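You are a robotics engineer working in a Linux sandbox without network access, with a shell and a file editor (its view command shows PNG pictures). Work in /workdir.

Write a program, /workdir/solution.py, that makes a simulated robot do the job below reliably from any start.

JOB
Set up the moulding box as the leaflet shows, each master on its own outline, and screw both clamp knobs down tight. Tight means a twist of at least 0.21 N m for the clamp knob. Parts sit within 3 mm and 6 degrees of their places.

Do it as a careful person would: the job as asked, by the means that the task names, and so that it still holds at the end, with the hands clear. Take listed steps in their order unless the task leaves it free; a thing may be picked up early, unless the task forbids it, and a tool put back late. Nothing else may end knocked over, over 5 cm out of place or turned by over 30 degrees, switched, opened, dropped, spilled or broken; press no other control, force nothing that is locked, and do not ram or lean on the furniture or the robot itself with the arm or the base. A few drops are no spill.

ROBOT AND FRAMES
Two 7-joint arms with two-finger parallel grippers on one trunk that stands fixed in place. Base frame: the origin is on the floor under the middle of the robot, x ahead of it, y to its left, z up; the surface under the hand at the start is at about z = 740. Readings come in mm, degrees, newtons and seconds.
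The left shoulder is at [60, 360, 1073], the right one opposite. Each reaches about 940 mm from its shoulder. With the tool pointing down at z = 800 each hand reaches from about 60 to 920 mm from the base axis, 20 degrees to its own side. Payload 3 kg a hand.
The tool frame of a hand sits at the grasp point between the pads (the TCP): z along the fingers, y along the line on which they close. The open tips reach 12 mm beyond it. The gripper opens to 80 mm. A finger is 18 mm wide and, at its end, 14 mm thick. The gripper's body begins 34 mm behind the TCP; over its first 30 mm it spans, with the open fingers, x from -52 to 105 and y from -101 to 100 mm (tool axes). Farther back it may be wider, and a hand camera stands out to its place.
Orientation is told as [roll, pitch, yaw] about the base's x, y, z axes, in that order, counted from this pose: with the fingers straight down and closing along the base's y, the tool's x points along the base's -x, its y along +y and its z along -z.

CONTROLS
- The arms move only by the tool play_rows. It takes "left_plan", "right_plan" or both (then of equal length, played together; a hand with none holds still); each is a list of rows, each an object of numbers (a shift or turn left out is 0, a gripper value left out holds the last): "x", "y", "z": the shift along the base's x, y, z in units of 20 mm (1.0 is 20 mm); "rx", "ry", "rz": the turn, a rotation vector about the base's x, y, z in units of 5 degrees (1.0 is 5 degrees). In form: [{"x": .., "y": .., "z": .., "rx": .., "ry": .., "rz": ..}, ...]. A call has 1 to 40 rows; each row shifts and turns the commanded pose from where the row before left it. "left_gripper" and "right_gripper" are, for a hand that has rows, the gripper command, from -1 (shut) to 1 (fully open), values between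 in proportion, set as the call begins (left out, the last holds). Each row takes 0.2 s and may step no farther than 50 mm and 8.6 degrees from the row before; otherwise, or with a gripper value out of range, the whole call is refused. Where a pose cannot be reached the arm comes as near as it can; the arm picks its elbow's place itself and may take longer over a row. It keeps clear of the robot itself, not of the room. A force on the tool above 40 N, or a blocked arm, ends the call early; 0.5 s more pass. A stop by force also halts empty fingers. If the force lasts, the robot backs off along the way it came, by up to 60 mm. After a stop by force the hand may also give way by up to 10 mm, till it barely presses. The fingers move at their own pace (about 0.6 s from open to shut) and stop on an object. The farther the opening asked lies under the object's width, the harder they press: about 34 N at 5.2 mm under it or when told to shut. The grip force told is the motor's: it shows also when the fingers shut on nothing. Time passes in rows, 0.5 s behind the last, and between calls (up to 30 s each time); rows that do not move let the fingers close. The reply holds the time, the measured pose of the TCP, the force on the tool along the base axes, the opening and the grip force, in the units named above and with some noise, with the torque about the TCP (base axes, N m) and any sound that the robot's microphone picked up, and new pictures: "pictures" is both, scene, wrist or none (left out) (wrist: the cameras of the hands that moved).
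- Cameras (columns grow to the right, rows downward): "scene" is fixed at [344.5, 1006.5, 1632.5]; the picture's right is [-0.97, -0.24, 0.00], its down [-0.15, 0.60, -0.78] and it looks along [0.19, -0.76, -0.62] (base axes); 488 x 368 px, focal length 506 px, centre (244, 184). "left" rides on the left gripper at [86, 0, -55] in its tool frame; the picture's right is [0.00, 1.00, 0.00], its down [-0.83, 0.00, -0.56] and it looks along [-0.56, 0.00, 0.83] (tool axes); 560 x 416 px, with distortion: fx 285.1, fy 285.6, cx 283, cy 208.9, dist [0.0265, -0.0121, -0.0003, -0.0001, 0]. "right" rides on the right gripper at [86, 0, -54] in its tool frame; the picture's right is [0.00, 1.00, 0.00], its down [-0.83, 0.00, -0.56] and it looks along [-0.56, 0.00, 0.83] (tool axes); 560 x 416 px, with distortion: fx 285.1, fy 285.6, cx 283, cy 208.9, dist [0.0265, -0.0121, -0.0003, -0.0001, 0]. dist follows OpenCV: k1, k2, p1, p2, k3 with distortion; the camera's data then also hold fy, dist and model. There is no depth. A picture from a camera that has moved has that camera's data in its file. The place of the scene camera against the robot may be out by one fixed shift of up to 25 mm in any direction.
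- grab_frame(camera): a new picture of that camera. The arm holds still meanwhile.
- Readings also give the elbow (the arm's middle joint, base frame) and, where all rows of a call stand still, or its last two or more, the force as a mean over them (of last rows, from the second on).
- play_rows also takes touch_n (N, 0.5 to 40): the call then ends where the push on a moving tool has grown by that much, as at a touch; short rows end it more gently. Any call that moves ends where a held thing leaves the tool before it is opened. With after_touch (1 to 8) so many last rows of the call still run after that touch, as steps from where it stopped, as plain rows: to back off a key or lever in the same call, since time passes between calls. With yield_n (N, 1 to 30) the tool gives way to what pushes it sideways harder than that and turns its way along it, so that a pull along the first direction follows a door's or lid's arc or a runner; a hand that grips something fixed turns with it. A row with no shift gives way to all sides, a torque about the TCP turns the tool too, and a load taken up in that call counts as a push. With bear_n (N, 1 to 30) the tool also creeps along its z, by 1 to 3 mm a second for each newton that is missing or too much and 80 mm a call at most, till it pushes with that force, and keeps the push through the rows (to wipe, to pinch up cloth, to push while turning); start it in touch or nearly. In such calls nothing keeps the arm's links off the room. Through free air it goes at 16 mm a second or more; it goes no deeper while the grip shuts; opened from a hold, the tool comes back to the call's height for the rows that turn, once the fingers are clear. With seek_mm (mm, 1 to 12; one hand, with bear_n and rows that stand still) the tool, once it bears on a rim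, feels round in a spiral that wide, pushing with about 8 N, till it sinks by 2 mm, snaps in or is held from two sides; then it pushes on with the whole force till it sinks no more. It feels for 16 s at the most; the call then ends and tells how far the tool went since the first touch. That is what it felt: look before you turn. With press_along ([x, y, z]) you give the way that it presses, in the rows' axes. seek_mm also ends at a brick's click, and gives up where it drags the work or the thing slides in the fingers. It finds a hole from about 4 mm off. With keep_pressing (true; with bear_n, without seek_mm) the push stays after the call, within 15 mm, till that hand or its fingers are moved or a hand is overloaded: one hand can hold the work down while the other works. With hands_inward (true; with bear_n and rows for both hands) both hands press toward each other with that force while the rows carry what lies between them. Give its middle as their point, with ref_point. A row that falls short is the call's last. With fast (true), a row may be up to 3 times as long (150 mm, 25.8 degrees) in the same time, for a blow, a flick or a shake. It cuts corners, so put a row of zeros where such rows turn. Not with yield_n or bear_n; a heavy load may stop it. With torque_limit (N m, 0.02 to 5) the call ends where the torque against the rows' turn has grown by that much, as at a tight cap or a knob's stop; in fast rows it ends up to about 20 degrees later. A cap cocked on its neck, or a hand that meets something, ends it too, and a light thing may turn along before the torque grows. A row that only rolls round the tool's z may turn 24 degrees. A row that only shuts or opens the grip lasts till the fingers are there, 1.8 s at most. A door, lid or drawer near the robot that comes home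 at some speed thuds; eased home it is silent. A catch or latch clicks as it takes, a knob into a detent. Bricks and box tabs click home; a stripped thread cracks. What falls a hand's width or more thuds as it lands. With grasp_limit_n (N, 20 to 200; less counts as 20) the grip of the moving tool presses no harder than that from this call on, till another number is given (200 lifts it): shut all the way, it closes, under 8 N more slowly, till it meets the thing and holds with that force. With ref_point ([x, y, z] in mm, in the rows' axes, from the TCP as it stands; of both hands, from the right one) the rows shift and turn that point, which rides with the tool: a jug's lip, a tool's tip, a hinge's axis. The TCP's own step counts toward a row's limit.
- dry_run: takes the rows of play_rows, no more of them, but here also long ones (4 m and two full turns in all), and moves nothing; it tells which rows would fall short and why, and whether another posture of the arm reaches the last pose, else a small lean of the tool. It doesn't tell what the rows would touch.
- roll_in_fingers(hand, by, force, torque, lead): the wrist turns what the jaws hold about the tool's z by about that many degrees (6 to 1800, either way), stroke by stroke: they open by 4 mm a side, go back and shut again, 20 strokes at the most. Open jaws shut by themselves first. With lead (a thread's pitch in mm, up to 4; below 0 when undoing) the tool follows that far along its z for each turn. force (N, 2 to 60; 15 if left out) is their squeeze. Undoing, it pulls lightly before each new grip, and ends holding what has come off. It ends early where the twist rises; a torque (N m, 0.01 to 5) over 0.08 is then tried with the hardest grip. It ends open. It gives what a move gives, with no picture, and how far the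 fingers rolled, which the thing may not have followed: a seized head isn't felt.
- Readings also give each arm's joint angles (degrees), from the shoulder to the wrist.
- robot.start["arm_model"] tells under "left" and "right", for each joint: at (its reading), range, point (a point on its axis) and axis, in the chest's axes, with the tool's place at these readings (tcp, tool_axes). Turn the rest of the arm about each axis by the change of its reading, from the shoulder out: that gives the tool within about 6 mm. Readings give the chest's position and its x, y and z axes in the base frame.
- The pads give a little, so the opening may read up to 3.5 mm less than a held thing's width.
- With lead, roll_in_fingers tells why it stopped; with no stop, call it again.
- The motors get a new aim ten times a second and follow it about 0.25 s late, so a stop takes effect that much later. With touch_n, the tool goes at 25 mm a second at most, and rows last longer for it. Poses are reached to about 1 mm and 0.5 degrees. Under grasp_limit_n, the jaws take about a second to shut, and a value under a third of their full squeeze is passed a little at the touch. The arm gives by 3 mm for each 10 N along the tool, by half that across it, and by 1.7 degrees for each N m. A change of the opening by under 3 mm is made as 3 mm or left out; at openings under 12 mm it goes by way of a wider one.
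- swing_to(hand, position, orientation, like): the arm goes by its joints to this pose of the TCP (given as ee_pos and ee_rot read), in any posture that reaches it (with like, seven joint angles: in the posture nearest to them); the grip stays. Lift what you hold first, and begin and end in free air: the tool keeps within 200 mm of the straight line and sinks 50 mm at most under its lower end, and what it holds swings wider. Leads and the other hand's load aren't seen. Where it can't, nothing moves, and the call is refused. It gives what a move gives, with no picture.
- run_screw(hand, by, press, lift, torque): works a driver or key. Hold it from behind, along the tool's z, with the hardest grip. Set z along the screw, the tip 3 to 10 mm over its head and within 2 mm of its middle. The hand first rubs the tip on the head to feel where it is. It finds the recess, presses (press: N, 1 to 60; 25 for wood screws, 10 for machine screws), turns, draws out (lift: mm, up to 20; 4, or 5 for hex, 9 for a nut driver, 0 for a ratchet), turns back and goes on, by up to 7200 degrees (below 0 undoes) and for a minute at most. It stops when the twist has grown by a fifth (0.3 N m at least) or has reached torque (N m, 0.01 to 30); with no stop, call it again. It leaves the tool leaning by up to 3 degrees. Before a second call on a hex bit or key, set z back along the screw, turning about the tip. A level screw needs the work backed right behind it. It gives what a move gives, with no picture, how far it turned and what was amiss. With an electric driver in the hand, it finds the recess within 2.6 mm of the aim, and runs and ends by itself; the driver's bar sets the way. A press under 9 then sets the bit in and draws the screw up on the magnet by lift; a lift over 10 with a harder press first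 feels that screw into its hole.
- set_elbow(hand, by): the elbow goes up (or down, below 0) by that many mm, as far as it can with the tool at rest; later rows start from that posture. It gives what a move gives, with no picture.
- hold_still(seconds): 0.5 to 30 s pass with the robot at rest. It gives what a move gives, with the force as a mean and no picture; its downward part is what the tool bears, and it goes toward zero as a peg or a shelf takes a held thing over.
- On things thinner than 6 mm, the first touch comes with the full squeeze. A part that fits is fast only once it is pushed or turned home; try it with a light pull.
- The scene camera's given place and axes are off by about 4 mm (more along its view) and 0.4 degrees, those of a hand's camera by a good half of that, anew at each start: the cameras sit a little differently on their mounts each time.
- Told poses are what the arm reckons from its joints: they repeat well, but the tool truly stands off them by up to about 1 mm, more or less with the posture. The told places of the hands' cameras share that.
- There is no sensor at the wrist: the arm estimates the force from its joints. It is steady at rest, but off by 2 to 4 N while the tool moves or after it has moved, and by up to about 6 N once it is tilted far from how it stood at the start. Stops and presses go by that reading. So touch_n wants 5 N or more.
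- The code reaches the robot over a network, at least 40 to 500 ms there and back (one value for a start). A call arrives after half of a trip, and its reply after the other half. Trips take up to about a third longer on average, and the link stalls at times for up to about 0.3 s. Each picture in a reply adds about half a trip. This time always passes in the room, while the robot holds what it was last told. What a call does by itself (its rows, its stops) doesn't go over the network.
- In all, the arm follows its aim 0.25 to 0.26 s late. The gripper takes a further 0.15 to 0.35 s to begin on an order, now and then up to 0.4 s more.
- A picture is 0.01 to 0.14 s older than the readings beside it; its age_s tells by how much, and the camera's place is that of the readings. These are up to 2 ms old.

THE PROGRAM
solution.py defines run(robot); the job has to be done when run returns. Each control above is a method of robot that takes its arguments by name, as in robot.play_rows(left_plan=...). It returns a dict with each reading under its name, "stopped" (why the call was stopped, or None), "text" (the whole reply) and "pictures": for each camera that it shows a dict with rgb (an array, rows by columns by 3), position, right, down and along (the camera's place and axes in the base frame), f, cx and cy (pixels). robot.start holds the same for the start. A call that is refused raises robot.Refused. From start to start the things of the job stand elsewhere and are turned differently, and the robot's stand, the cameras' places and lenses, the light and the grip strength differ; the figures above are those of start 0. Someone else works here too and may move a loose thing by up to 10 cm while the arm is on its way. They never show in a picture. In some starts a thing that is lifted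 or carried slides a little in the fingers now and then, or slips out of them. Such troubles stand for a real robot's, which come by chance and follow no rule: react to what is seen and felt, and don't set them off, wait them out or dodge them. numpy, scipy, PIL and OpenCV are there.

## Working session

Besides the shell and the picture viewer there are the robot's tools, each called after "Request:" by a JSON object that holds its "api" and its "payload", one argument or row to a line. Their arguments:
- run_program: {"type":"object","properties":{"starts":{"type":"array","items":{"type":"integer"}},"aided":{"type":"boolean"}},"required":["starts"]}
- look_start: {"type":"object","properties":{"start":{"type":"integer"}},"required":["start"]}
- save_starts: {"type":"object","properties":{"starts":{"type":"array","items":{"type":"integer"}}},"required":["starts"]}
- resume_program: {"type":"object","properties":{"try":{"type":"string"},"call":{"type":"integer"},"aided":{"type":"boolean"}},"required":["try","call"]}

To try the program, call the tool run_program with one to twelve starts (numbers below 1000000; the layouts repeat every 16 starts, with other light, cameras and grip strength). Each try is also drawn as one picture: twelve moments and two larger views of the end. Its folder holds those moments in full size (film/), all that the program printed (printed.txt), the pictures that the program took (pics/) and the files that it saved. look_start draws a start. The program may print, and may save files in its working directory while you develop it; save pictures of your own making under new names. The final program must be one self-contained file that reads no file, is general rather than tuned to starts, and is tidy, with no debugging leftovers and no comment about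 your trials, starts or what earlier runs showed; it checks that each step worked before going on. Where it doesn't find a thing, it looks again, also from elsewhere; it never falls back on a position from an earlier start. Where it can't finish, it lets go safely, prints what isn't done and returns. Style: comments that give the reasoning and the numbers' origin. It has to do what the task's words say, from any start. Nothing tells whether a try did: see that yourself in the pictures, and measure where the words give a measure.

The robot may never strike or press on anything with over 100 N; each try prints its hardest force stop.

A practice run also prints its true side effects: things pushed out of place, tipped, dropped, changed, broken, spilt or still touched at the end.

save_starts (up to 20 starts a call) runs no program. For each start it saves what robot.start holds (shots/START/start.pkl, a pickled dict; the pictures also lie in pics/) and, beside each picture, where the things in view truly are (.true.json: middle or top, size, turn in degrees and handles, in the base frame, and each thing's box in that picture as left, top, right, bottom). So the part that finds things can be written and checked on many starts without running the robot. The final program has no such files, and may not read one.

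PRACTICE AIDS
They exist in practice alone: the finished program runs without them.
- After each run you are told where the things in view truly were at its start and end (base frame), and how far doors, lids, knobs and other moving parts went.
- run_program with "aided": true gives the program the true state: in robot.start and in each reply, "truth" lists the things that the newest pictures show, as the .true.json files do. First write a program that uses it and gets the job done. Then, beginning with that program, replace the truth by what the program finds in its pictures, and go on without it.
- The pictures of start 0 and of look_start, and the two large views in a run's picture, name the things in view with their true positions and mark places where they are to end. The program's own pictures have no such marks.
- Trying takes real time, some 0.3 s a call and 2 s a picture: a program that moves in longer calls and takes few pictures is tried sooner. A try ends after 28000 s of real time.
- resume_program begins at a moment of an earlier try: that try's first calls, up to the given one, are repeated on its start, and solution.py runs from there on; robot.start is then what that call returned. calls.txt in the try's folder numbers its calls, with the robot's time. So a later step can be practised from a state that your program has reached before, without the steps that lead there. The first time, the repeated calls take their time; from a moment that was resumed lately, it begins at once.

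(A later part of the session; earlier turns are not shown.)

View /workdir/runs/025_start349/film.png

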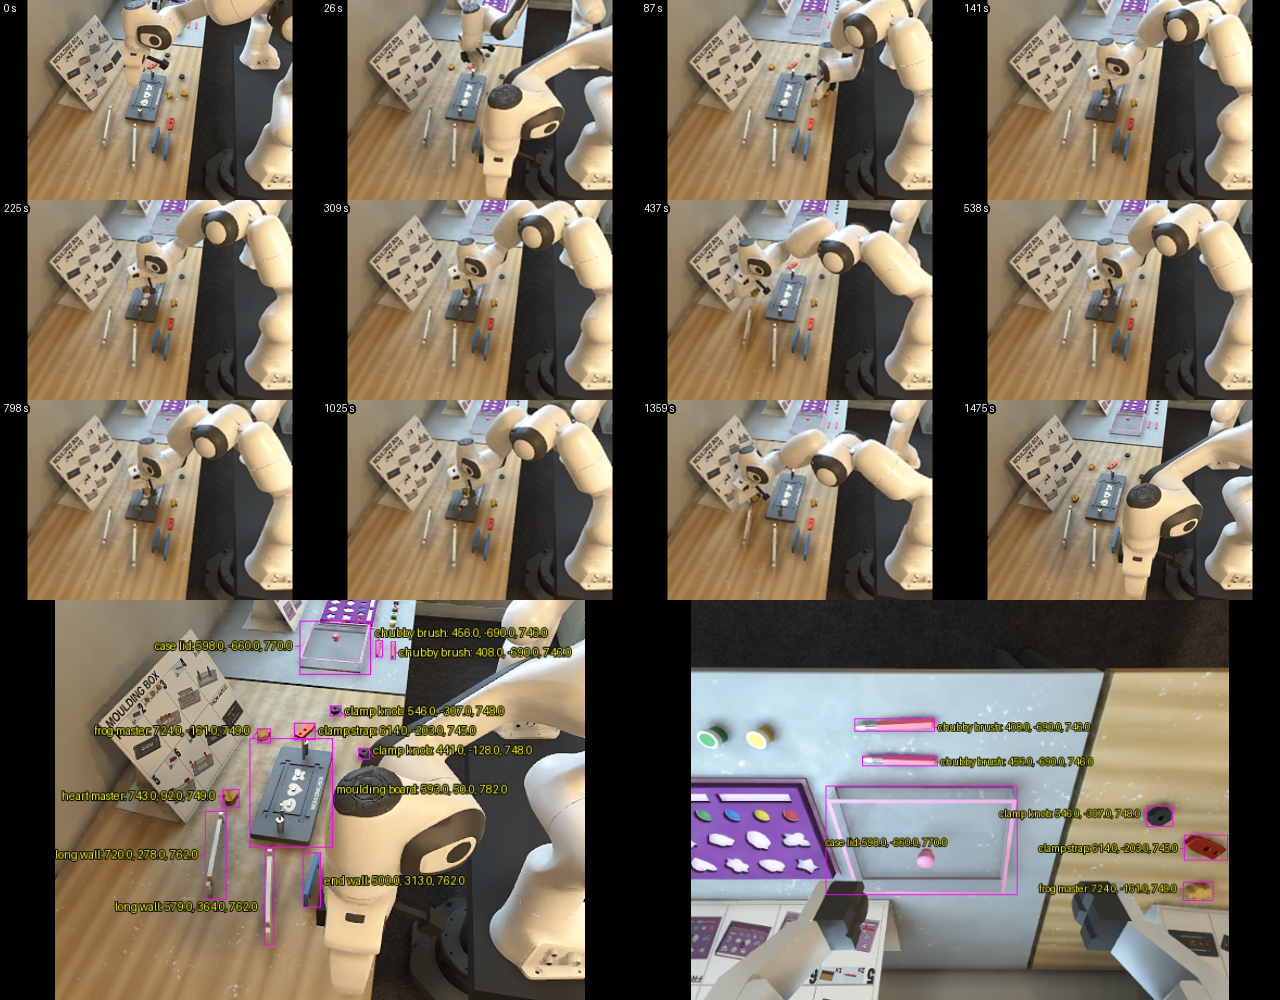

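```bash
cd /workdir; ls runs/025_start349/pics | grep png | head -80; head -70 runs/025_start349/calls.txt | cut -c1-220
```

```text
000_left.png
000_right.png
000_scene.png
003_left.png
006_left.png
009_right.png
012_right.png
017_right.png
020_right.png
023_right.png
031_left.png
034_left.png
036_left.png
042_left.png
050_left.png
053_left.png
063_left.png
065_left.png
075_left.png
083_left.png
089_left.png
091_left.png
101_left.png
103_left.png
112_left.png
120_left.png
125_left.png
127_left.png
136_left.png
139_left.png
148_left.png
155_left.png
162_left.png
164_left.png
166_left.png
169_left.png
172_left.png
174_left.png
177_left.png
183_left.png
185_left.png
193_left.png
195_left.png
203_left.png
211_left.png
216_left.png
218_left.png
226_left.png
228_left.png
236_left.png
243_left.png
249_left.png
251_left.png
260_left.png
262_left.png
271_left.png
278_left.png
283_left.png
285_left.png
293_left.png
295_left.png
303_left.png
310_left.png
315_left.png
317_left.png
325_left.png
327_left.png
335_left.png
342_left.png
347_left.png
349_left.png
357_left.png
359_left.png
367_left.png
374_left.png
379_left.png
381_left.png
389_left.png
392_left.png
399_left.png
1 0.8 s play_rows
2 2.6 s play_rows
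3 2.8 s grab_frame
4 5.7 s play_rows
5 5.9 s grab_frame
6 6.9 s play_rows
7 8.4 s play_rows
8 8.6 s grab_frame
9 11.4 s play_rows
10 11.6 s grab_frame
11 17.9 s play_rows
12 19.9 s play_rows
13 22.4 s play_rows
14 22.6 s grab_frame
15 25.5 s play_rows
16 25.7 s grab_frame
17 27.2 s set_elbow
18 30.0 s play_rows
19 30.2 s grab_frame
20 32.6 s play_rows
21 33.6 s set_elbow
22 37.6 s play_rows
23 38.6 s set_elbow
24 43.0 s play_rows
25 43.2 s grab_frame
26 46.1 s play_rows
27 46.3 s grab_frame
28 49.9 s play_rows
29 50.1 s grab_frame
30 71.8 s set_elbow
31 78.8 s play_rows
32 80.1 s play_rows
33 80.3 s grab_frame
34 87.3 s play_rows
35 88.6 s play_rows
36 90.0 s play_rows
37 91.3 s set_elbow
38 96.0 s play_rows
39 96.3 s grab_frame
40 98.2 s set_elbow
41 99.3 s play_rows
42 99.5 s grab_frame
43 103.5 s play_rows
44 105.0 s play_rows
45 106.8 s play_rows
46 124.1 s play_rows
47 141.1 s play_rows
48 142.4 s play_rows
49 142.7 s grab_frame
50 144.4 s play_rows
51 144.7 s grab_frame
52 148.4 s play_rows
53 150.1 s play_rows
54 152.2 s play_rows
55 169.6 s play_rows
56 186.5 s play_rows
57 193.0 s play_rows
58 193.2 s grab_frame
59 194.9 s play_rows
60 198.4 s play_rows
61 199.6 s play_rows
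62 201.3 s play_rows
63 205.3 s play_rows
64 206.2 s play_rows
65 206.4 s grab_frame
66 213.4 s play_rows
67 215.2 s play_rows
68 216.5 s play_rows
69 218.9 s play_rows
70 219.1 s grab_frame
```

```bash
cd /workdir; cat src/f_scene.py
```

```text
# ---------------------------------------------------------------- what is where

FOUND = 0.4  # right poses score 0.55 and more, wrong ones under 0.35
STILL_THERE = 0.55  # right poses are sharp by 0.7 and more, bare wood by under 0.45
STILL_ON_BOARD = 0.46  # on the dark board edges are fainter: 0.5 and more against under 0.4
PUSH = 110  # the task warns that someone may move a loose thing by 100 mm


class Seat(Thing):
    """A part's place in the board's frame. entry: from how high over it the part is guided."""

    def __init__(self, shape, pose, entry):
        super().__init__(shape, pose)
        self.entry, self.filled, self.checked = entry, False, False
        self.tight, self.turned = shape is not KNOB, 0.0


def leaflet_steps():
    """The seats, step by step in the leaflet's order."""
    ends = (np.eye(4), turn(z=180))
    return (
        [Seat(shape, shift(x, 0, BOARD_TOP), 5) for shape, x in zip(MASTERS, KEY_X.values())],
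        [Seat(LONG_WALL, end @ shift(0, LONG_GROOVE_Y, GROOVE_FLOOR), 6) for end in ends],
        [Seat(END_WALL, end @ shift(END_GROOVE_X, 0, GROOVE_FLOOR) @ turn(z=90), WALL_HEIGHT)
         for end in ends],
        [Seat(STRAP, end @ shift(STUD_X - STRAP_HOLE_X, 0, HEEL_TOP), STUD_TOP - HEEL_TOP)
         for end in ends],
        [Seat(KNOB, end @ shift(STUD_X, 0, KNOB_LOOSE), STUD_TOP - KNOB_LOOSE) for end in ends])


class Scene:
    """What is known of the table, and the ways of looking at it."""

    def __init__(self, robot):
        self.link = Link(robot)
        self.arms = [Arm(self.link, hand) for hand in ("left", "right")]
        self.steps = leaflet_steps()
        self.seats = list(itertools.chain(*self.steps))
        self.board = self.leaflet = None  # their poses
        self.table = None  # its outline
        self.surveyed = False
        self.board_seen = True  # whether the last picture of the board had it where it was
        self.loose = []  # the parts that lie about, where they were last seen
        self.lost = []  # things that are no longer there, where they were last known to be
        # Each new look over the table is taken from a little elsewhere.
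        self.outlooks = itertools.cycle([(0, 0), (-40, 30), (25, -30)])

    def on_board(self, but=None):
        things = [Thing(POSTS, np.eye(4))] + [seat for seat in self.seats if seat.filled]
        return [thing.carried(self.board) for thing in things if thing is not but]

    def kit(self, but=None):
        """The board and the parts that are known. Only these can hide one another."""
        things = [thing for thing in self.loose if thing is not but]
        if self.board is not None:
            things += [Thing(BOARD, self.board), *self.on_board(but)]
        return things

    def things(self, but=None):
        return self.kit(but) + ([] if self.leaflet is None else [Thing(LEAFLET, self.leaflet)])

    def clashes(self, thing):
        """Whether a good part of a thing would lie within a known one, which cannot be."""
        core = moved(thing.pose, 0.6 * thing.shape.skin + 0.4 * thing.shape.middle)
        for other in self.things():
            points, (low, high) = moved(invert(other.pose), core), other.shape.bounds.T
            if other.shape is not POSTS and ((low < points) & (points < high)).all(1).mean() > 0.2:
                return True
        return False

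    def missing(self):
        """The shapes of the parts whose whereabouts are not known."""
        shapes = [seat.shape for seat in self.seats if not seat.filled]
        for thing in self.loose + [arm.load for arm in self.arms if arm.load]:
            shapes.remove(thing.shape)
        return shapes

    def travel(self, arm, goal):
        """Take a hand to a pose by a free way, with the other hand out of the way."""
        other = self.arms[arm is self.arms[0]]
        if goal is not arm.home and max(apart(other.pose, other.home)) > 10:
            self.travel(other, other.home)
        room = Room(self.things())
        for again in (False, True):
            if arm.wound_up and (again or not arm.load):
                arm.unwind(room.route(arm, arm.home))
            arm.raise_elbow()
            if arm.move(*room.route(arm, goal), step=30 if arm.load else 42):
                return
            if self.link.readings["stopped"]:
                break
        arm.shunned.append(goal)
        raise Trouble(f"the {arm.hand} hand did not get where it was sent")

    def overview(self):
        """Two pictures from each hand that cover the table, from over the leaflet's 265 mm."""
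        views, (ahead, yaw) = [], next(self.outlooks)
        for arm in self.arms:
            arm.grip(80)
            for x in (660, 430):
                goal = tool_pose((x + ahead, 70 + 310 * arm.side, TABLE + 280), yaw)
                if self.leaflet is None:
                    arm.move(goal)
                else:
                    self.travel(arm, goal)
                views.append(arm.view(self.things()))
        return views

    def views_round(self, spot, height, arm=None):
        """Pictures of a spot from three sides, from as near to this height as the hand gets."""
        arm = arm or min(self.arms, key=lambda arm: length(arm.shoulder - spot))
        room, bearing, views = Room(self.things()), arm.bearing(spot), []
        if not arm.load:
            arm.grip(80)
        for yaw in (bearing - 75, bearing, bearing + 75):
            # So far behind the spot, the camera has it in the middle of the picture.
            over = spot + moved(turn(z=yaw), (45 - 0.48 * height, 0, height))
            goals = (tool_pose(over + moved(turn(z=bearing), (-back, 0, up)), yaw)
                     for back in range(0, 300, 25) for up in (0, 35, 70))
            for goal in goals:
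                if (arm.reaches(goal) and arm.posture(goal).slack > 15
                        and room.clearance(arm, goal, arm.opening, arm.load) > 20):
                    self.travel(arm, goal)
                    views.append(arm.view(self.things()))
                    break
        if not views:
            raise Trouble("there is no place to look from")
        return views

    def fit_board(self, views, pose, spreads, reaches):
        """Fit the board together with the parts seen to be on it, which hide much of it."""
        filled = [seat for seat in self.seats if seat.filled]
        riders = [seat for seat in filled if seat.checked and seat.shape is not KNOB]
        among = [Thing(POSTS, pose), *self.loose]
        among += [seat.carried(pose) for seat in filled if seat not in riders]
        among += [arm.load.carried(view.tool) for arm in self.arms if arm.load for view in views]
        return fit(views, Thing(BOARD, pose), among, spreads, reaches=reaches, riders=riders)

    def find_board(self, views):
        clears = [view.clear_of([]) for view in views]
        poses = footprint_peaks(views, clears, BOARD, self.table, 4, 3)
        if self.board is not None:  # pushed aside, it still lies the same way round
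            poses = [pose @ turn(z=180 * (apart(pose, self.board)[1] > 90))
                     for pose in [upright(self.board), *poses]]
        found = best_of(self.fit_board(views, pose, ON_A_FLAT, (10, 6, 4, 3, 2)) for pose in poses)
        print("  find board", found.pose[:3, 3].round(1), round(heading(found.pose), 1), np.round(found[1:], 2))  # DEBUG
        if found.score < FOUND / 2:  # low, as the cameras may not be calibrated yet
            raise Trouble("the board is not to be seen")
        self.board = found.pose

    def calibrate(self, arm, far_views):
        """Find the camera's true place on the hand, from the board seen from several sides.

        Only from near do the outlines tell for sure which way round the board lies.
        """
        views = self.views_round(self.board[:3, 3], 175, arm) + far_views
        model, among, results = [Thing(BOARD, np.eye(4))], self.on_board(), []
        for board in (self.board, self.board @ turn(z=180)):
            def arrange(unknowns, view):
                return (shift(*unknowns[:2]) @ board @ turn(z=unknowns[2]),
                        view.camera @ nudge(unknowns[3:]))

            # The task puts the mount's error at 2 to 3 mm and 0.25 degrees.
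            unknowns = align(views, model, among, arrange,
                             (9, 9, 9, 3, 3, 4, 0.3, 0.3, 0.3), (8, 5, 3, 2, 2))
            pose, fix = arrange(unknowns, views[0])[0], nudge(unknowns[3:])
            fixed = [view.seen_from(view.camera @ fix) for view in views]
            results.append((judge(fixed, model, pose, among), fix, fixed))
            print("  calibrate", arm.hand, unknowns.round(2), np.round(results[-1][0][1:], 2))  # DEBUG
        found, arm.fix, views = max(results, key=lambda result: result[0].score)
        if found.score < FOUND:
            raise Trouble("the board is not to be seen from near")
        self.board = found.pose
        return views

    def look_round(self):
        """Find the table, the board, the leaflet and the parts that stand upright."""
        self.board = self.leaflet = None
        for arm in self.arms:
            arm.fix = np.eye(4)
        views = self.overview()
        self.table = find_table(views)
        self.find_board(views)
        self.leaflet = find_leaflet(views, Thing(BOARD, self.board))
        views = self.calibrate(self.arms[1], views[2:]) + self.calibrate(self.arms[0], views[:2])
        self.leaflet = fit(views, Thing(LEAFLET, self.leaflet), self.kit()).pose
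        # What is found first no longer confuses the search for what stands behind it.
        # Then sharp edges alone will do too: a white wall may take on the table's colour.
        for score, sharp in ((0.75, 1), (FOUND, 0.85)):
            fits = [(shape, found) for shape in dict.fromkeys(self.missing())
                    for found in self.upright_fits(views, shape, self.table, 6)]
            for shape, found in sorted(fits, key=lambda entry: -entry[1].score):
                thing = Thing(shape, found.pose)
                if ((found.score > score or found.sharp > sharp) and shape in self.missing()
                        and not self.clashes(thing)):
                    self.loose.append(thing)
                    print("  found", score, shape.name, thing.middle.round(1), round(heading(thing.pose), 1), np.round(found[1:], 2))  # DEBUG
        self.surveyed = True
        if self.missing():  # the hands cannot keep clear of what is not known
            self.find_missing()

    def clears_for(self, views, shape, height):
        """Masks for a search: without the like-coloured things, and what may hide the part."""
        things = self.things()
        alike = [thing for thing in things if thing.shape.colour in (shape.colour, "paper")]
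        return [view.clear_of(alike) * view.clear_of(things, height) for view in views]

    def upright_fits(self, views, shape, region, count):
        """Fits at the likeliest places for a part that stands upright on the table."""
        clears, among = self.clears_for(views, shape, TABLE + shape.middle[2]), self.kit()
        poses = footprint_peaks(views, clears, shape, region, 2, count,
                                lambda pose: not self.clashes(Thing(shape, pose)))
        guesses = [Thing(shape, pose) for pose in poses]
        return [fit_upright(best_views(views, guess, among), guess, among) for guess in guesses]

    def round_about(self, thing, reach):
        """The part of the table within so far of a thing."""
        x, y, reach = *thing.middle[:2], reach + thing.shape.radius
        return np.clip(rectangle(x - reach, x + reach, y - reach, y + reach),
                       self.table.min(0) - 20, self.table.max(0) + 20)

    def find_again(self, views, thing):
        """Where a close picture has a part that was known to be here."""
        standing = stands(thing)
        spreads = ON_A_FLAT if standing else (6, 6, 0.5, 1, 1, 6)
        found = best_of((fit(views, thing, self.kit(), spreads, reaches=reaches)
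                         for reaches in ((4, 3, 2, 2), (10, 6, 4, 3, 2, 2))), "sharp")
        if standing and found.sharp < 0.9:  # a wall that was pushed lengthwise still fits fairly
            other = best_of(self.upright_fits(views, thing.shape, self.round_about(thing, PUSH), 2))
            if other.sharp > found.sharp + 0.06 and other.score > 0.6:
                return other
        return found

    def tumbled_fits(self, views, shape, spot):
        """Fits for a part that lies at this spot in whichever way, and flat on the table."""
        among = self.kit()
        views = best_views(views, Thing(shape, shift(*spot - shape.middle)), among)
        found = any_pose(views, self.clears_for(views, shape, spot[2]), shape, spot, among)
        return [found, fit(views, Thing(shape, at_rest(shape, found.pose)), among)]

    def seat_fits(self, views, shape):
        """Fits for a part that has not quite gone into one of the empty seats."""
        return [fit(views, seat.carried(self.board), self.kit(), ANY_WAY, reaches=reaches)
                for seat in self.seats if seat.shape is shape and not seat.filled
                for reaches in ((6, 4, 3, 2, 2), (12, 8, 5, 3, 2))]

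    def support(self, thing):
        """How far a part hangs over the table or the nearest thing that could bear it."""
        if from_edge(self.table, thing.middle) < -20:
            return np.inf
        return min(abs(thing.corners[:, 2].min() - TABLE), Room(self.things()).gap_to(thing))

    def search(self, views, shape, region):
        """Look closely at the likeliest spots for a part. Tells whether it was found."""
        spots = []
        for height in (TABLE, TABLE + BOARD_TOP + 1, TABLE + HEEL_TOP + 1):
            clears = self.clears_for(views, shape, height)
            for spot in colour_spots(views, clears, shape, region, 2):
                if all(length(spot - other) > shape.radius for other in spots):
                    spots.append(spot)
        fits = self.upright_fits(views, shape, region, 8) + self.seat_fits(views, shape)
        for spot in spots:
            fits += self.tumbled_fits(views, shape, spot)
        guesses = []
        for found in sorted(fits, key=lambda found: -found.score - found.sharp):
            guess = Thing(shape, found.pose)
            new = all(length(guess.middle - other.middle) > shape.radius / 2 for other in guesses)
            if new and found.score > FOUND / 3 and self.support(guess) < 15:
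                guesses.append(guess)
                print("  guess", shape.name, guess.middle.round(), "tilt", round(tilt(guess.pose)), np.round(found[1:], 2))  # DEBUG
        return any(self.examine(guess, self.views_round(guess.middle, 80 + shape.radius))
                   for guess in guesses[:3])

    def examine(self, guess, views):
        """Find in close pictures how a part lies that is about there, and note it."""
        shape, among, room = guess.shape, self.kit(), Room(self.things())

        def worth(found):
            """Where it touches nothing else, a part can only lie flat on the table."""
            thing = Thing(shape, found.pose)
            flat = np.allclose(thing.pose, at_rest(shape, thing.pose), atol=0.05)
            likely = (0 if self.clashes(thing) else 1 if flat
                      else 0.92 if room.gap_to(thing) < 4 else 0.5)
            return found.score * right_side_up(views, thing) * likely

        fits = self.upright_fits(views, shape, self.round_about(guess, shape.radius), 1)
        fits += self.tumbled_fits(views, shape, guess.middle) + self.seat_fits(views, shape)
        fits += [fit(views, guess, among, ANY_WAY),
                 fit(views, Thing(shape, at_rest(shape, guess.pose)), among)]
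        for one in sorted(fits, key=worth)[-3:]:  # DEBUG
            print("    ", moved(one.pose, shape.middle).round(1), "tilt", round(tilt(one.pose)), np.round(one[1:], 2), round(worth(one), 2))  # DEBUG
        found = max(fits, key=worth)
        thing = Thing(shape, found.pose)
        if shape is STRAP and tilt(thing.pose) > 90:  # its two faces are alike
            thing.pose = thing.pose @ about(shape.middle, turn(x=180))
        print("  examined", shape.name, thing.middle.round(1), "tilt", round(tilt(thing.pose)), round(heading(thing.pose)), np.round(found[1:], 2), "support %.1f" % self.support(thing))  # DEBUG
        if (found.score < FOUND / 2 or found.sharp < STILL_THERE or self.support(thing) > 5
                or self.clashes(thing)):
            return False
        for seat in self.seats:
            if seat.shape is shape and not seat.filled and self.is_home(seat, thing.pose):
                seat.filled = seat.checked = True
                return True
        self.loose.append(thing)
        return True

    def is_home(self, seat, pose):
        """Whether a part at this pose is in its seat, by the task's 3 mm and 6 degrees."""
        want = seat.carried(self.board)
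        off = Thing(seat.shape, pose).middle - want.middle
        if seat.shape is KNOB:  # it may be turned any way, and be anywhere on the thread
            return length(off[:2]) < 3 and abs(off[2]) < 9 and tilt(pose) < 6
        if seat.shape in WALLS and abs(pose[2, 0]) * np.ptp(seat.shape.bounds[0]) > 2.5:
            return False  # one end is on the rim of its groove, which is 5 mm deep
        return length(off) < 3 and min(
            apart(pose, want.pose @ twin)[1] for twin in seat.shape.twins) < 6

    def check_neighbours(self, views, thing):
        """Count as lost the parts round a thing that were moved, and may be in the way now."""
        for other in list(self.loose):
            if length(other.middle - thing.middle) < PUSH + thing.shape.radius + other.shape.radius:
                among = self.kit(but=other)
                found = fit(best_views(views, other, among), other, among)
                shifted = apart(found.pose, other.pose)[0] > 8
                if found.shown > 100 and (shifted or found.sharp < STILL_THERE):
                    print("  moved away:", other.shape.name, np.round(found[1:], 2))  # DEBUG
                    self.loose.remove(other)
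                    self.lost.append(other)

    def find_lost(self):
        """Search for a lost part, first round where it was last."""
        thing = self.lost.pop()
        if thing.shape in self.missing():
            views = self.views_round(np.r_[thing.middle[:2], TABLE], 230)
            self.check_neighbours(views, thing)
            if not self.search(views, thing.shape, self.round_about(thing, PUSH)):
                self.find_missing()

    def find_missing(self):
        """Search all over the table for each part that is missing."""
        views = self.overview() + self.views_round(self.board[:3, 3], 230)
        for shape in self.missing():
            self.search(views, shape, self.table)
```

```bash
cd /workdir; cat src/g_job.py src/z_main.py
```

```text
# ---------------------------------------------------------------- the job

PITCH = 1.25  # of the studs' M8 thread
THREAD = 6 * 360  # the turn from where a knob rests on the thread to where it meets the strap
TWIST = 0.3  # N m: the 0.21 asked for, and a margin for the arm's estimate of it
LEAST_TWIST = 0.24  # with half the margin, for fingers that slip before they get to TWIST
PATIENCE = 24  # moves and mishaps that one part may take
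AWKWARD = 20  # from this cost of a plan on, it may pay to set the part down and take it anew
# Spreads in the tool's axes for a part that has stayed put in the fingers, and one that has slid.
HELD_FIRM = (1.5, 1, 0.7, 0.5, 0.7, 2)
HELD_SLID = (3, 0.7, 5, 0.7, 6, 2)
BOARD_NUDGED = (3, 3, 0.5, 0.01, 0.01, 1)
Move = namedtuple("Move", "part seat plan")  # with no seat, the part is set down on the table


class Job(Scene):
    """The handling of the parts."""

    def take(self, thing, plan):
        """Pick a part up. Tells whether it was done; if the part has shifted, it is not."""
        arm, grasp, shape = plan.arm, plan.grasp, thing.shape
        opening = grasp.width + WIDER_TO_TAKE
        # The hand comes down square to its closing line, so that the part passes between the pads.
        closing = (thing.pose @ grasp.pose)[:3, 1]
        back = unit(UP - closing * closing[2])
        self.travel(arm, shift(*HOVER * back) @ thing.pose @ grasp.pose)
        arm.grip(opening)
        views = [arm.view(self.things())]
        self.loose.remove(thing)
        found = self.find_again(views, thing)
        print("take", shape.name, arm.hand, "cost", round(plan.cost, 1), "lean", round(180 - tilt(thing.pose @ grasp.pose)), (found.pose[:3, 3] - thing.pose[:3, 3]).round(1), turn_between(thing.pose, found.pose).round(1), np.round(found[1:], 2))  # DEBUG
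        # A white wall in the shade takes on the table's colour, so sharp edges alone may do.
        there = found.score > FOUND or found.sharp > 0.7
        if there:
            shifted = np.greater(apart(found.pose, thing.pose), (8, 8)).any()
            thing.pose = found.pose
            if shifted:
                self.loose.append(thing)
                return False
        at = thing.pose @ grasp.pose
        try:
            if not there:
                raise Trouble(f"the {shape.name} is no longer where it was")
            if arm.feel(shift(*38 * back) @ at, at) > 2.5:
                arm.shunned.append(at)
                raise Trouble(f"the fingers met something at the {shape.name}")
            arm.grip(0)
            print("  width", arm.opening, "for", round(grasp.width, 1), arm.reading("grasp_force"), (arm.pose[:3, 3] - at[:3, 3]).round(1))  # DEBUG
            # The pads give by up to 3.5 mm, and a part on its edge may roll to a narrower width.
            least = min(grasp.width - 4, grasp.width * (0.7 if tilt(thing.pose) > 30 else 1))
            if not (least < arm.opening < grasp.width + 3 and arm.reading("grasp_force") > 10):
                arm.shunned.append(at)
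                arm.grip(max(opening, arm.opening + WIDER_TO_LEAVE))
                raise Trouble(f"the fingers did not close on the {shape.name} as they should")
        except Trouble:
            self.lost.append(thing)
            arm.move(shift(*HOVER * back) @ arm.pose, step=12)
            raise
        # The pads have drawn the part to the middle between them.
        held = invert(arm.pose) @ thing.pose
        arm.load = Load(shape, shift(y=-(held @ grasp.pose)[1, 3]) @ held)
        arm.rise(30, step=10)
        return True

    def look_at_load(self, arm, view):
        """See how the part sits in the fingers now. Tells whether it has slid."""
        load, among, sight = arm.load, self.kit(), -arm.mount[:3, 3]

        def fit_from(held, spreads, reaches):
            thing = Thing(load.shape, view.tool @ held)
            return fit([view], thing, among, spreads, view.tool, reaches)

        def outward(found):
            """One picture tells a distance poorly, but a part never slides into the hand."""
            held = invert(view.tool) @ found.pose
            inward = max(0, -(held @ invert(load.taken))[2, 3])
            held = shift(*sight * inward / sight[2]) @ held
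            return judge([view], [Thing(load.shape, np.eye(4))], view.tool @ held, among)

        firm = best_of((fit_from(shift(x) @ load.taken, HELD_FIRM, (8, 5, 3, 2, 2))
                        for x in (0, -1.5, 1.5)), "sharp")
        slid = best_of((outward(fit_from(slide @ load.pose, HELD_SLID, (12, 8, 5, 3, 2, 2)))
                        for slide in (np.eye(4), shift(z=5), turn(y=8), turn(y=-8))), "sharp")
        for name, one in (("firm", firm), ("slid", slid)):  # DEBUG
            change = invert(view.tool) @ one.pose  # DEBUG
            print("  ", name, (moved(change, load.shape.middle) - moved(load.taken, load.shape.middle)).round(1), turn_between(load.taken, change).round(1), np.round(one[1:], 2), arm.opening)  # DEBUG
        has_slid = slid.sharp > firm.sharp + 0.12  # the freer fit gains up to 0.1 by chance
        load.pose = invert(view.tool) @ (slid if has_slid else firm).pose
        return has_slid

    def look_at_board(self, view):
        """The board as this picture has it, which shares the picture's errors with the load."""
        # Its many parallel edges may be mistaken for each other, so a few starts are tried.
        found = best_of((self.fit_board([view], upright(self.board) @ shift(x), BOARD_NUDGED,
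                                        (8, 5, 3, 2, 2)) for x in (0, -3, 3)), "sharp")
        print("   board", (found.pose[:3, 3] - self.board[:3, 3]).round(2), turn_between(self.board, found.pose).round(2), np.round(found[1:], 2))  # DEBUG
        if found.sharp < STILL_ON_BOARD:
            self.board_seen = False
            raise Trouble("the board is no longer where it was")
        self.board = found.pose

    def lower_into(self, arm, seat, place):
        """Bring the held part down into a place on the board. Tells whether it went in."""
        def aim(height):
            return shift(z=height) @ self.board @ place @ invert(arm.load.pose)

        # A first look from over the studs, a second from as low as they hide nothing.
        over_studs = STUD_TOP + 6 + sag(seat.shape) - place[2, 3]
        for height in (max(over_studs, seat.entry + 30), max(seat.entry + 12, 42)):
            self.travel(arm, aim(height))
            view = arm.view(self.things())
            has_slid = self.look_at_load(arm, view)
            self.look_at_board(view)
            if has_slid and not (arm.reaches(aim(0)) and Room(self.things()).clearance(
                    arm, aim(1), arm.opening + WIDER_TO_LEAVE) > 0):
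                raise Trouble(f"the {seat.shape.name} sits askew in the fingers")
        if arm.feel(aim(seat.entry + 12)) > 4 or arm.feel(aim(seat.entry + 4)) > 4:
            raise Trouble(f"the {seat.shape.name} did not get over its place")
        # What misses its key, groove or stud stays 4 mm high or more, and a wall with one end
        # on the rim half of that. The arm tells heights to 0.4 mm unless the part has slid;
        # the pictures tell them in any case, but only to 1.5 mm.
        down = (upright(self.board) @ place @ invert(arm.load.taken))[2, 3]
        low_enough = max(down + 1.5, aim(2)[2, 3])
        arm.feel(aim(min(0, down - aim(0)[2, 3]) - 5))
        print("   stopped", (arm.pose[:3, 3] - aim(0)[:3, 3]).round(2), "high %.1f" % (arm.pose[2, 3] - down))  # DEBUG
        is_wall, along = seat.shape in WALLS, (self.board @ place)[:3, 0]
        for slide in (0, 3.5, -7, 0) if is_wall else (0, 0):
            if arm.pose[2, 3] > (down + 0.9 if is_wall else low_enough):
                arm.rub(slide * along)
                print("   RUB", slide, (arm.pose[:3, 3] - aim(0)[:3, 3]).round(2), "high %.1f" % (arm.pose[2, 3] - down), self.link.readings["stopped"])  # DEBUG
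        return arm.pose[2, 3] < low_enough

    def put_in(self, arm, seat, goal):
        """Seat the held part, let go of it and see that it is in."""
        place = invert(self.board) @ goal
        if not any(self.lower_into(arm, seat, place) for _ in range(2)):
            raise Trouble(f"the {seat.shape.name} does not go in")
        arm.load, seat.filled, seat.pose = None, True, place
        arm.grip(arm.opening + WIDER_TO_LEAVE + 1)
        arm.rise(HOVER)
        view = arm.view(self.things())
        self.look_at_board(view)
        seat.checked = self.sits([view], seat)

    def sits(self, views, seat):
        """Whether these pictures show a seat's part in it. One picture alone has to be clearer."""
        want = seat.carried(self.board)
        yaws = (0, 20, 40) if seat.shape is KNOB else (0,)
        found = best_of((fit(views, Thing(seat.shape, want.pose @ turn(z=yaw)), self.kit(but=seat),
                             (2, 2, 1.5, 1.5, 1.5, 10 if seat.shape is KNOB else 3))
                         for yaw in yaws), "sharp")
        print("   placed", seat.shape.name, (moved(found.pose, seat.shape.middle) - want.middle).round(2), (want.pose[:3, :3].T @ turn_between(want.pose, found.pose)).round(1), np.round(found[1:], 2))  # DEBUG
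        # A part in its seat is sharp by 0.7 and more; one that is not, by up to 0.6 from one side.
        return found.sharp > (0.75 if len(views) == 1 else 0.6) and self.is_home(seat, found.pose)

    def inspect(self, seats, arm=None):
        """Look at the board from three sides, and see that these seats' parts are in place."""
        alone = len(seats) == 1 and self.board_seen
        spot = seats[0].carried(self.board).middle if alone else self.board[:3, 3]
        views = self.views_round(spot, 70 + seats[0].shape.radius if alone else 210, arm)
        found = self.fit_board(views, upright(self.board), ON_A_FLAT, (10, 6, 4, 3, 2))
        self.board_seen = found.sharp > STILL_ON_BOARD
        if self.board_seen:
            self.board = found.pose
        elif alone:
            raise Trouble("the board is no longer where it was")
        else:
            self.find_board(views)
            self.board_seen = True
        # What is out of place may hide the parts under it, so those are judged another time.
        for seat in reversed(seats):
            seat.checked = self.sits(views, seat)
            if not seat.checked:
                seat.filled = False
                self.lost.append(seat.carried(self.board))
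                raise Trouble(f"the {seat.shape.name} is not in its place")

    def let_go(self, arm):
        """Lower the held part till it touches, and open the fingers."""
        arm.feel(shift(z=TABLE - 15 - lowest(arm.pose, arm.opening, arm.load)) @ arm.pose)
        thing, arm.load = arm.load.carried(arm.pose), None
        print("  set down", thing.shape.name, thing.middle.round(1), "low %.1f" % (thing.corners[:, 2].min() - TABLE), "tilt", round(tilt(thing.pose)))  # DEBUG
        self.loose.append(thing)
        arm.grip(arm.opening + WIDER_TO_TAKE)
        arm.rise(max(HOVER, thing.corners[:, 2].max() + 25 - lowest(arm.pose, arm.opening)))
        return thing

    def set_down(self, arm, goal):
        """Stand the held part on the table at this pose."""
        shape = arm.load.shape
        self.travel(arm, shift(z=40) @ goal @ invert(arm.load.pose))
        self.look_at_load(arm, arm.view(self.things()))
        at = goal @ invert(arm.load.pose)
        arm.move(shift(z=max(20, TABLE + 20 - lowest(at, arm.opening))) @ at, step=8)
        thing = self.let_go(arm)
        if tilt(thing.pose) < 4:
            thing.pose = upright(thing.pose)
            return
        views = self.views_round(thing.middle, 80 + shape.radius)
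        self.loose.remove(thing)
        if not self.examine(thing, views):
            self.lost.append(thing)
            raise Trouble(f"the {shape.name} did not stay where it was set down")

    def put_aside(self, arm):
        """Set down, as it is and anywhere, a part that could not be seated."""
        room, grasp = Room(self.things()), Grasp(invert(arm.load.pose), arm.opening, 0)
        now = arm.load.carried(arm.pose)
        for up in [UP] * bool(tilt(now.pose) < 30) + [now.pose[2, :3]]:
            plan = resting_plan(room, self.table, arm, now, grasp, up, now.middle)
            if plan:
                return self.set_down(arm, plan.goal)
        raise Trouble(f"there is no place for the {now.shape.name}")

    def tighten(self, seat):
        """Screw down a knob that sits on its stud."""
        ways = ways_to_seat(Room(self.things(but=seat)), self.arms, KNOB, self.board @ seat.pose,
                            WIDER_TO_TAKE)
        if not ways:
            raise NotFound("no hand can turn the clamp knob")
        _, arm, grasp, goal = ways[0]
        seat.pose = invert(self.board) @ goal
        self.travel(arm, shift(z=HOVER) @ goal @ grasp.pose)
        arm.grip(grasp.width + WIDER_TO_TAKE)
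        self.look_at_board(arm.view(self.things()))
        # 2 mm higher than for a lift: finger tips that brushed the strap would turn it.
        grip = shift(z=2) @ grasp.pose
        arm.move(shift(z=30) @ self.board @ seat.pose @ grip, step=12)
        if arm.feel(self.board @ seat.pose @ grip) > 2.5:
            arm.rise(HOVER)
            raise Trouble("the fingers met something at the clamp knob")
        # The hand drifts as it rolls, so the thread is done in three goes, with the hand
        # centred after each. The knob is tight when the torque stops two goes in a row.
        # Fingers that have rolled half a turn past the thread's end are slipping on it.
        stops = 0
        for _ in range(6):
            slipping = seat.turned > THREAD + 180
            reply = self.link.call("roll_in_fingers", hand=arm.hand, by=0.37 * THREAD, force=20,
                                   torque=LEAST_TWIST if slipping else TWIST, lead=PITCH)
            seat.turned += abs(reply["fingers rolled"])
            seat.pose[2, 3] = max(KNOB_TIGHT, KNOB_LOOSE - seat.turned * PITCH / 360)
            stops = stops + 1 if "torque asked" in (reply["stopped"] or "") else 0
            drift = (arm.pose - self.board @ seat.pose @ grip)[:3, 3]
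            print("   rolled", reply["fingers rolled"], drift.round(2), reply["stopped"])  # DEBUG
            if stops == 2 or (reply["stopped"] and not stops):
                break
            arm.move(shift(*-drift) @ arm.pose, step=3)
        arm.rise(HOVER)
        if stops < 2 or seat.turned < THREAD / 2:
            raise Trouble("the clamp knob did not come tight")
        seat.pose[2, 3], seat.tight = KNOB_TIGHT, True

    def is_open(self, seat, part):
        """Whether a seat waits for this part, with no other one fallen across it."""
        others = Room([other for other in self.loose if other is not part])
        return (seat.shape is part.shape and not seat.filled
                and others.gap_to(seat.carried(shift(z=4) @ self.board)) > 0)

    def best_move(self, parts, due):
        """The best thing to do with one of these parts, while these seats are due. Or None."""
        rooms = {part: Room(self.things(but=part)) for part in parts}
        ways = {(part, seat): ways_to_seat(room, self.arms, seat.shape, self.board @ seat.pose)
                for part, room in rooms.items() for seat in self.seats if self.is_open(seat, part)}
        moves = [Move(part, seat, seating_plan(rooms[part], part, ways[part, seat]))
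                 for part, seat in ways if seat in due]

        def cost_with_twin(move):
            twin = [cost_of(plan) for part, seat, plan in moves if part.shape is move.part.shape
                    and part is not move.part and seat is not move.seat]
            return cost_of(move.plan) + 0.9 * min([*twin, 2 * AWKWARD])

        best = min(moves, key=cost_with_twin, default=Move(None, None, None))
        for part in parts if cost_of(best.plan) > AWKWARD else ():
            onward = [way for seat in self.seats for way in ways.get((part, seat), ())]
            onward.sort(key=cost_of)
            detour = turning_plan(rooms[part], self.arms, part, self.table, onward)
            print("  detour", part.shape.name, round(cost_of(detour), 1), "direct", round(cost_of(best.plan), 1))  # DEBUG
            if cost_of(detour) < cost_of(best.plan):
                return Move(part, None, detour)
        return best if best.plan else None

    def fill_one(self, due):
        """Fill one of these seats, or else come nearer to that."""
        def at_hand():
            return [part for part in self.loose if any(part.shape is seat.shape for seat in due)]

        if not at_hand():
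            self.find_missing()
            if not at_hand():
                raise NotFound(f"the {due[0].shape.name} is not to be found")
            return
        # What has fallen on the board is in the way of the others, whether it is due or not.
        plate = Room([Thing(BOARD, self.board)])
        fallen = [part for part in self.loose if not stands(part) and plate.gap_to(part) < 4]
        move = self.best_move(fallen, due) or self.best_move(at_hand(), due)
        if not move:
            part = at_hand()[0]
            self.loose.remove(part)
            self.lost.append(part)  # perhaps it lies otherwise than it seemed to
            raise NotFound(f"no hand can get at the {part.shape.name}")
        if self.take(move.part, move.plan):
            if move.seat:
                self.put_in(move.plan.arm, move.seat, move.plan.goal)
            else:
                self.set_down(move.plan.arm, move.plan.goal)

    def undone(self):
        return [seat for seat in self.seats if not (seat.filled and seat.tight)]

    def advance(self):
        """Do the next thing that is to be done. Tells whether all is done and seen to be."""
        holder = next((arm for arm in self.arms if arm.load), None)
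        step = next((step for step in self.steps if set(step) & set(self.undone())), [])
        filled = [seat for seat in self.seats if seat.filled]
        unchecked = [seat for seat in filled if not seat.checked]
        unscrewed = [seat for seat in step if seat.filled and not seat.tight]
        if not self.surveyed:
            self.look_round()
        elif not self.board_seen:
            self.inspect([] if holder else filled, holder)
        elif holder:
            self.put_aside(holder)
        elif self.lost:
            self.find_lost()
        elif unchecked:
            self.inspect(unchecked)
        elif unscrewed:
            self.tighten(unscrewed[0])
        elif step:
            self.fill_one([seat for seat in step if not seat.filled])
        else:
            self.inspect(self.seats)
            return True
        return False

    def clear_away(self):
        """Set down what a hand still holds, at worst where it is, and take both hands clear."""
        for arm in self.arms:
            for set_down in (self.put_aside, self.let_go):
                try:
                    if arm.load:
                        set_down(arm)
                    self.travel(arm, arm.home)
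                    break
                except Trouble as trouble:
                    print(f"Trouble: {trouble}.")

    def do(self):
        fewest, patience, done = len(self.seats), PATIENCE, False
        while not done and patience > 0:
            patience -= 1
            try:
                done = self.advance()
            except Trouble as trouble:
                print(f"Trouble: {trouble}.")
                for seat in self.seats:  # a mishap may have knocked what was in place
                    seat.checked = False
                if isinstance(trouble, Dropped):
                    self.lost.append(trouble.thing)
                if isinstance(trouble, NotFound):
                    patience -= PATIENCE // 4
            if len(self.undone()) < fewest:
                fewest, patience = len(self.undone()), PATIENCE
        self.clear_away()
        for seat in self.undone():
            lack = "tight" if seat.filled else "in place"
            print(f"Not done: one {seat.shape.name} is not {lack}.")
def run(robot):
    Job(robot).do()
```

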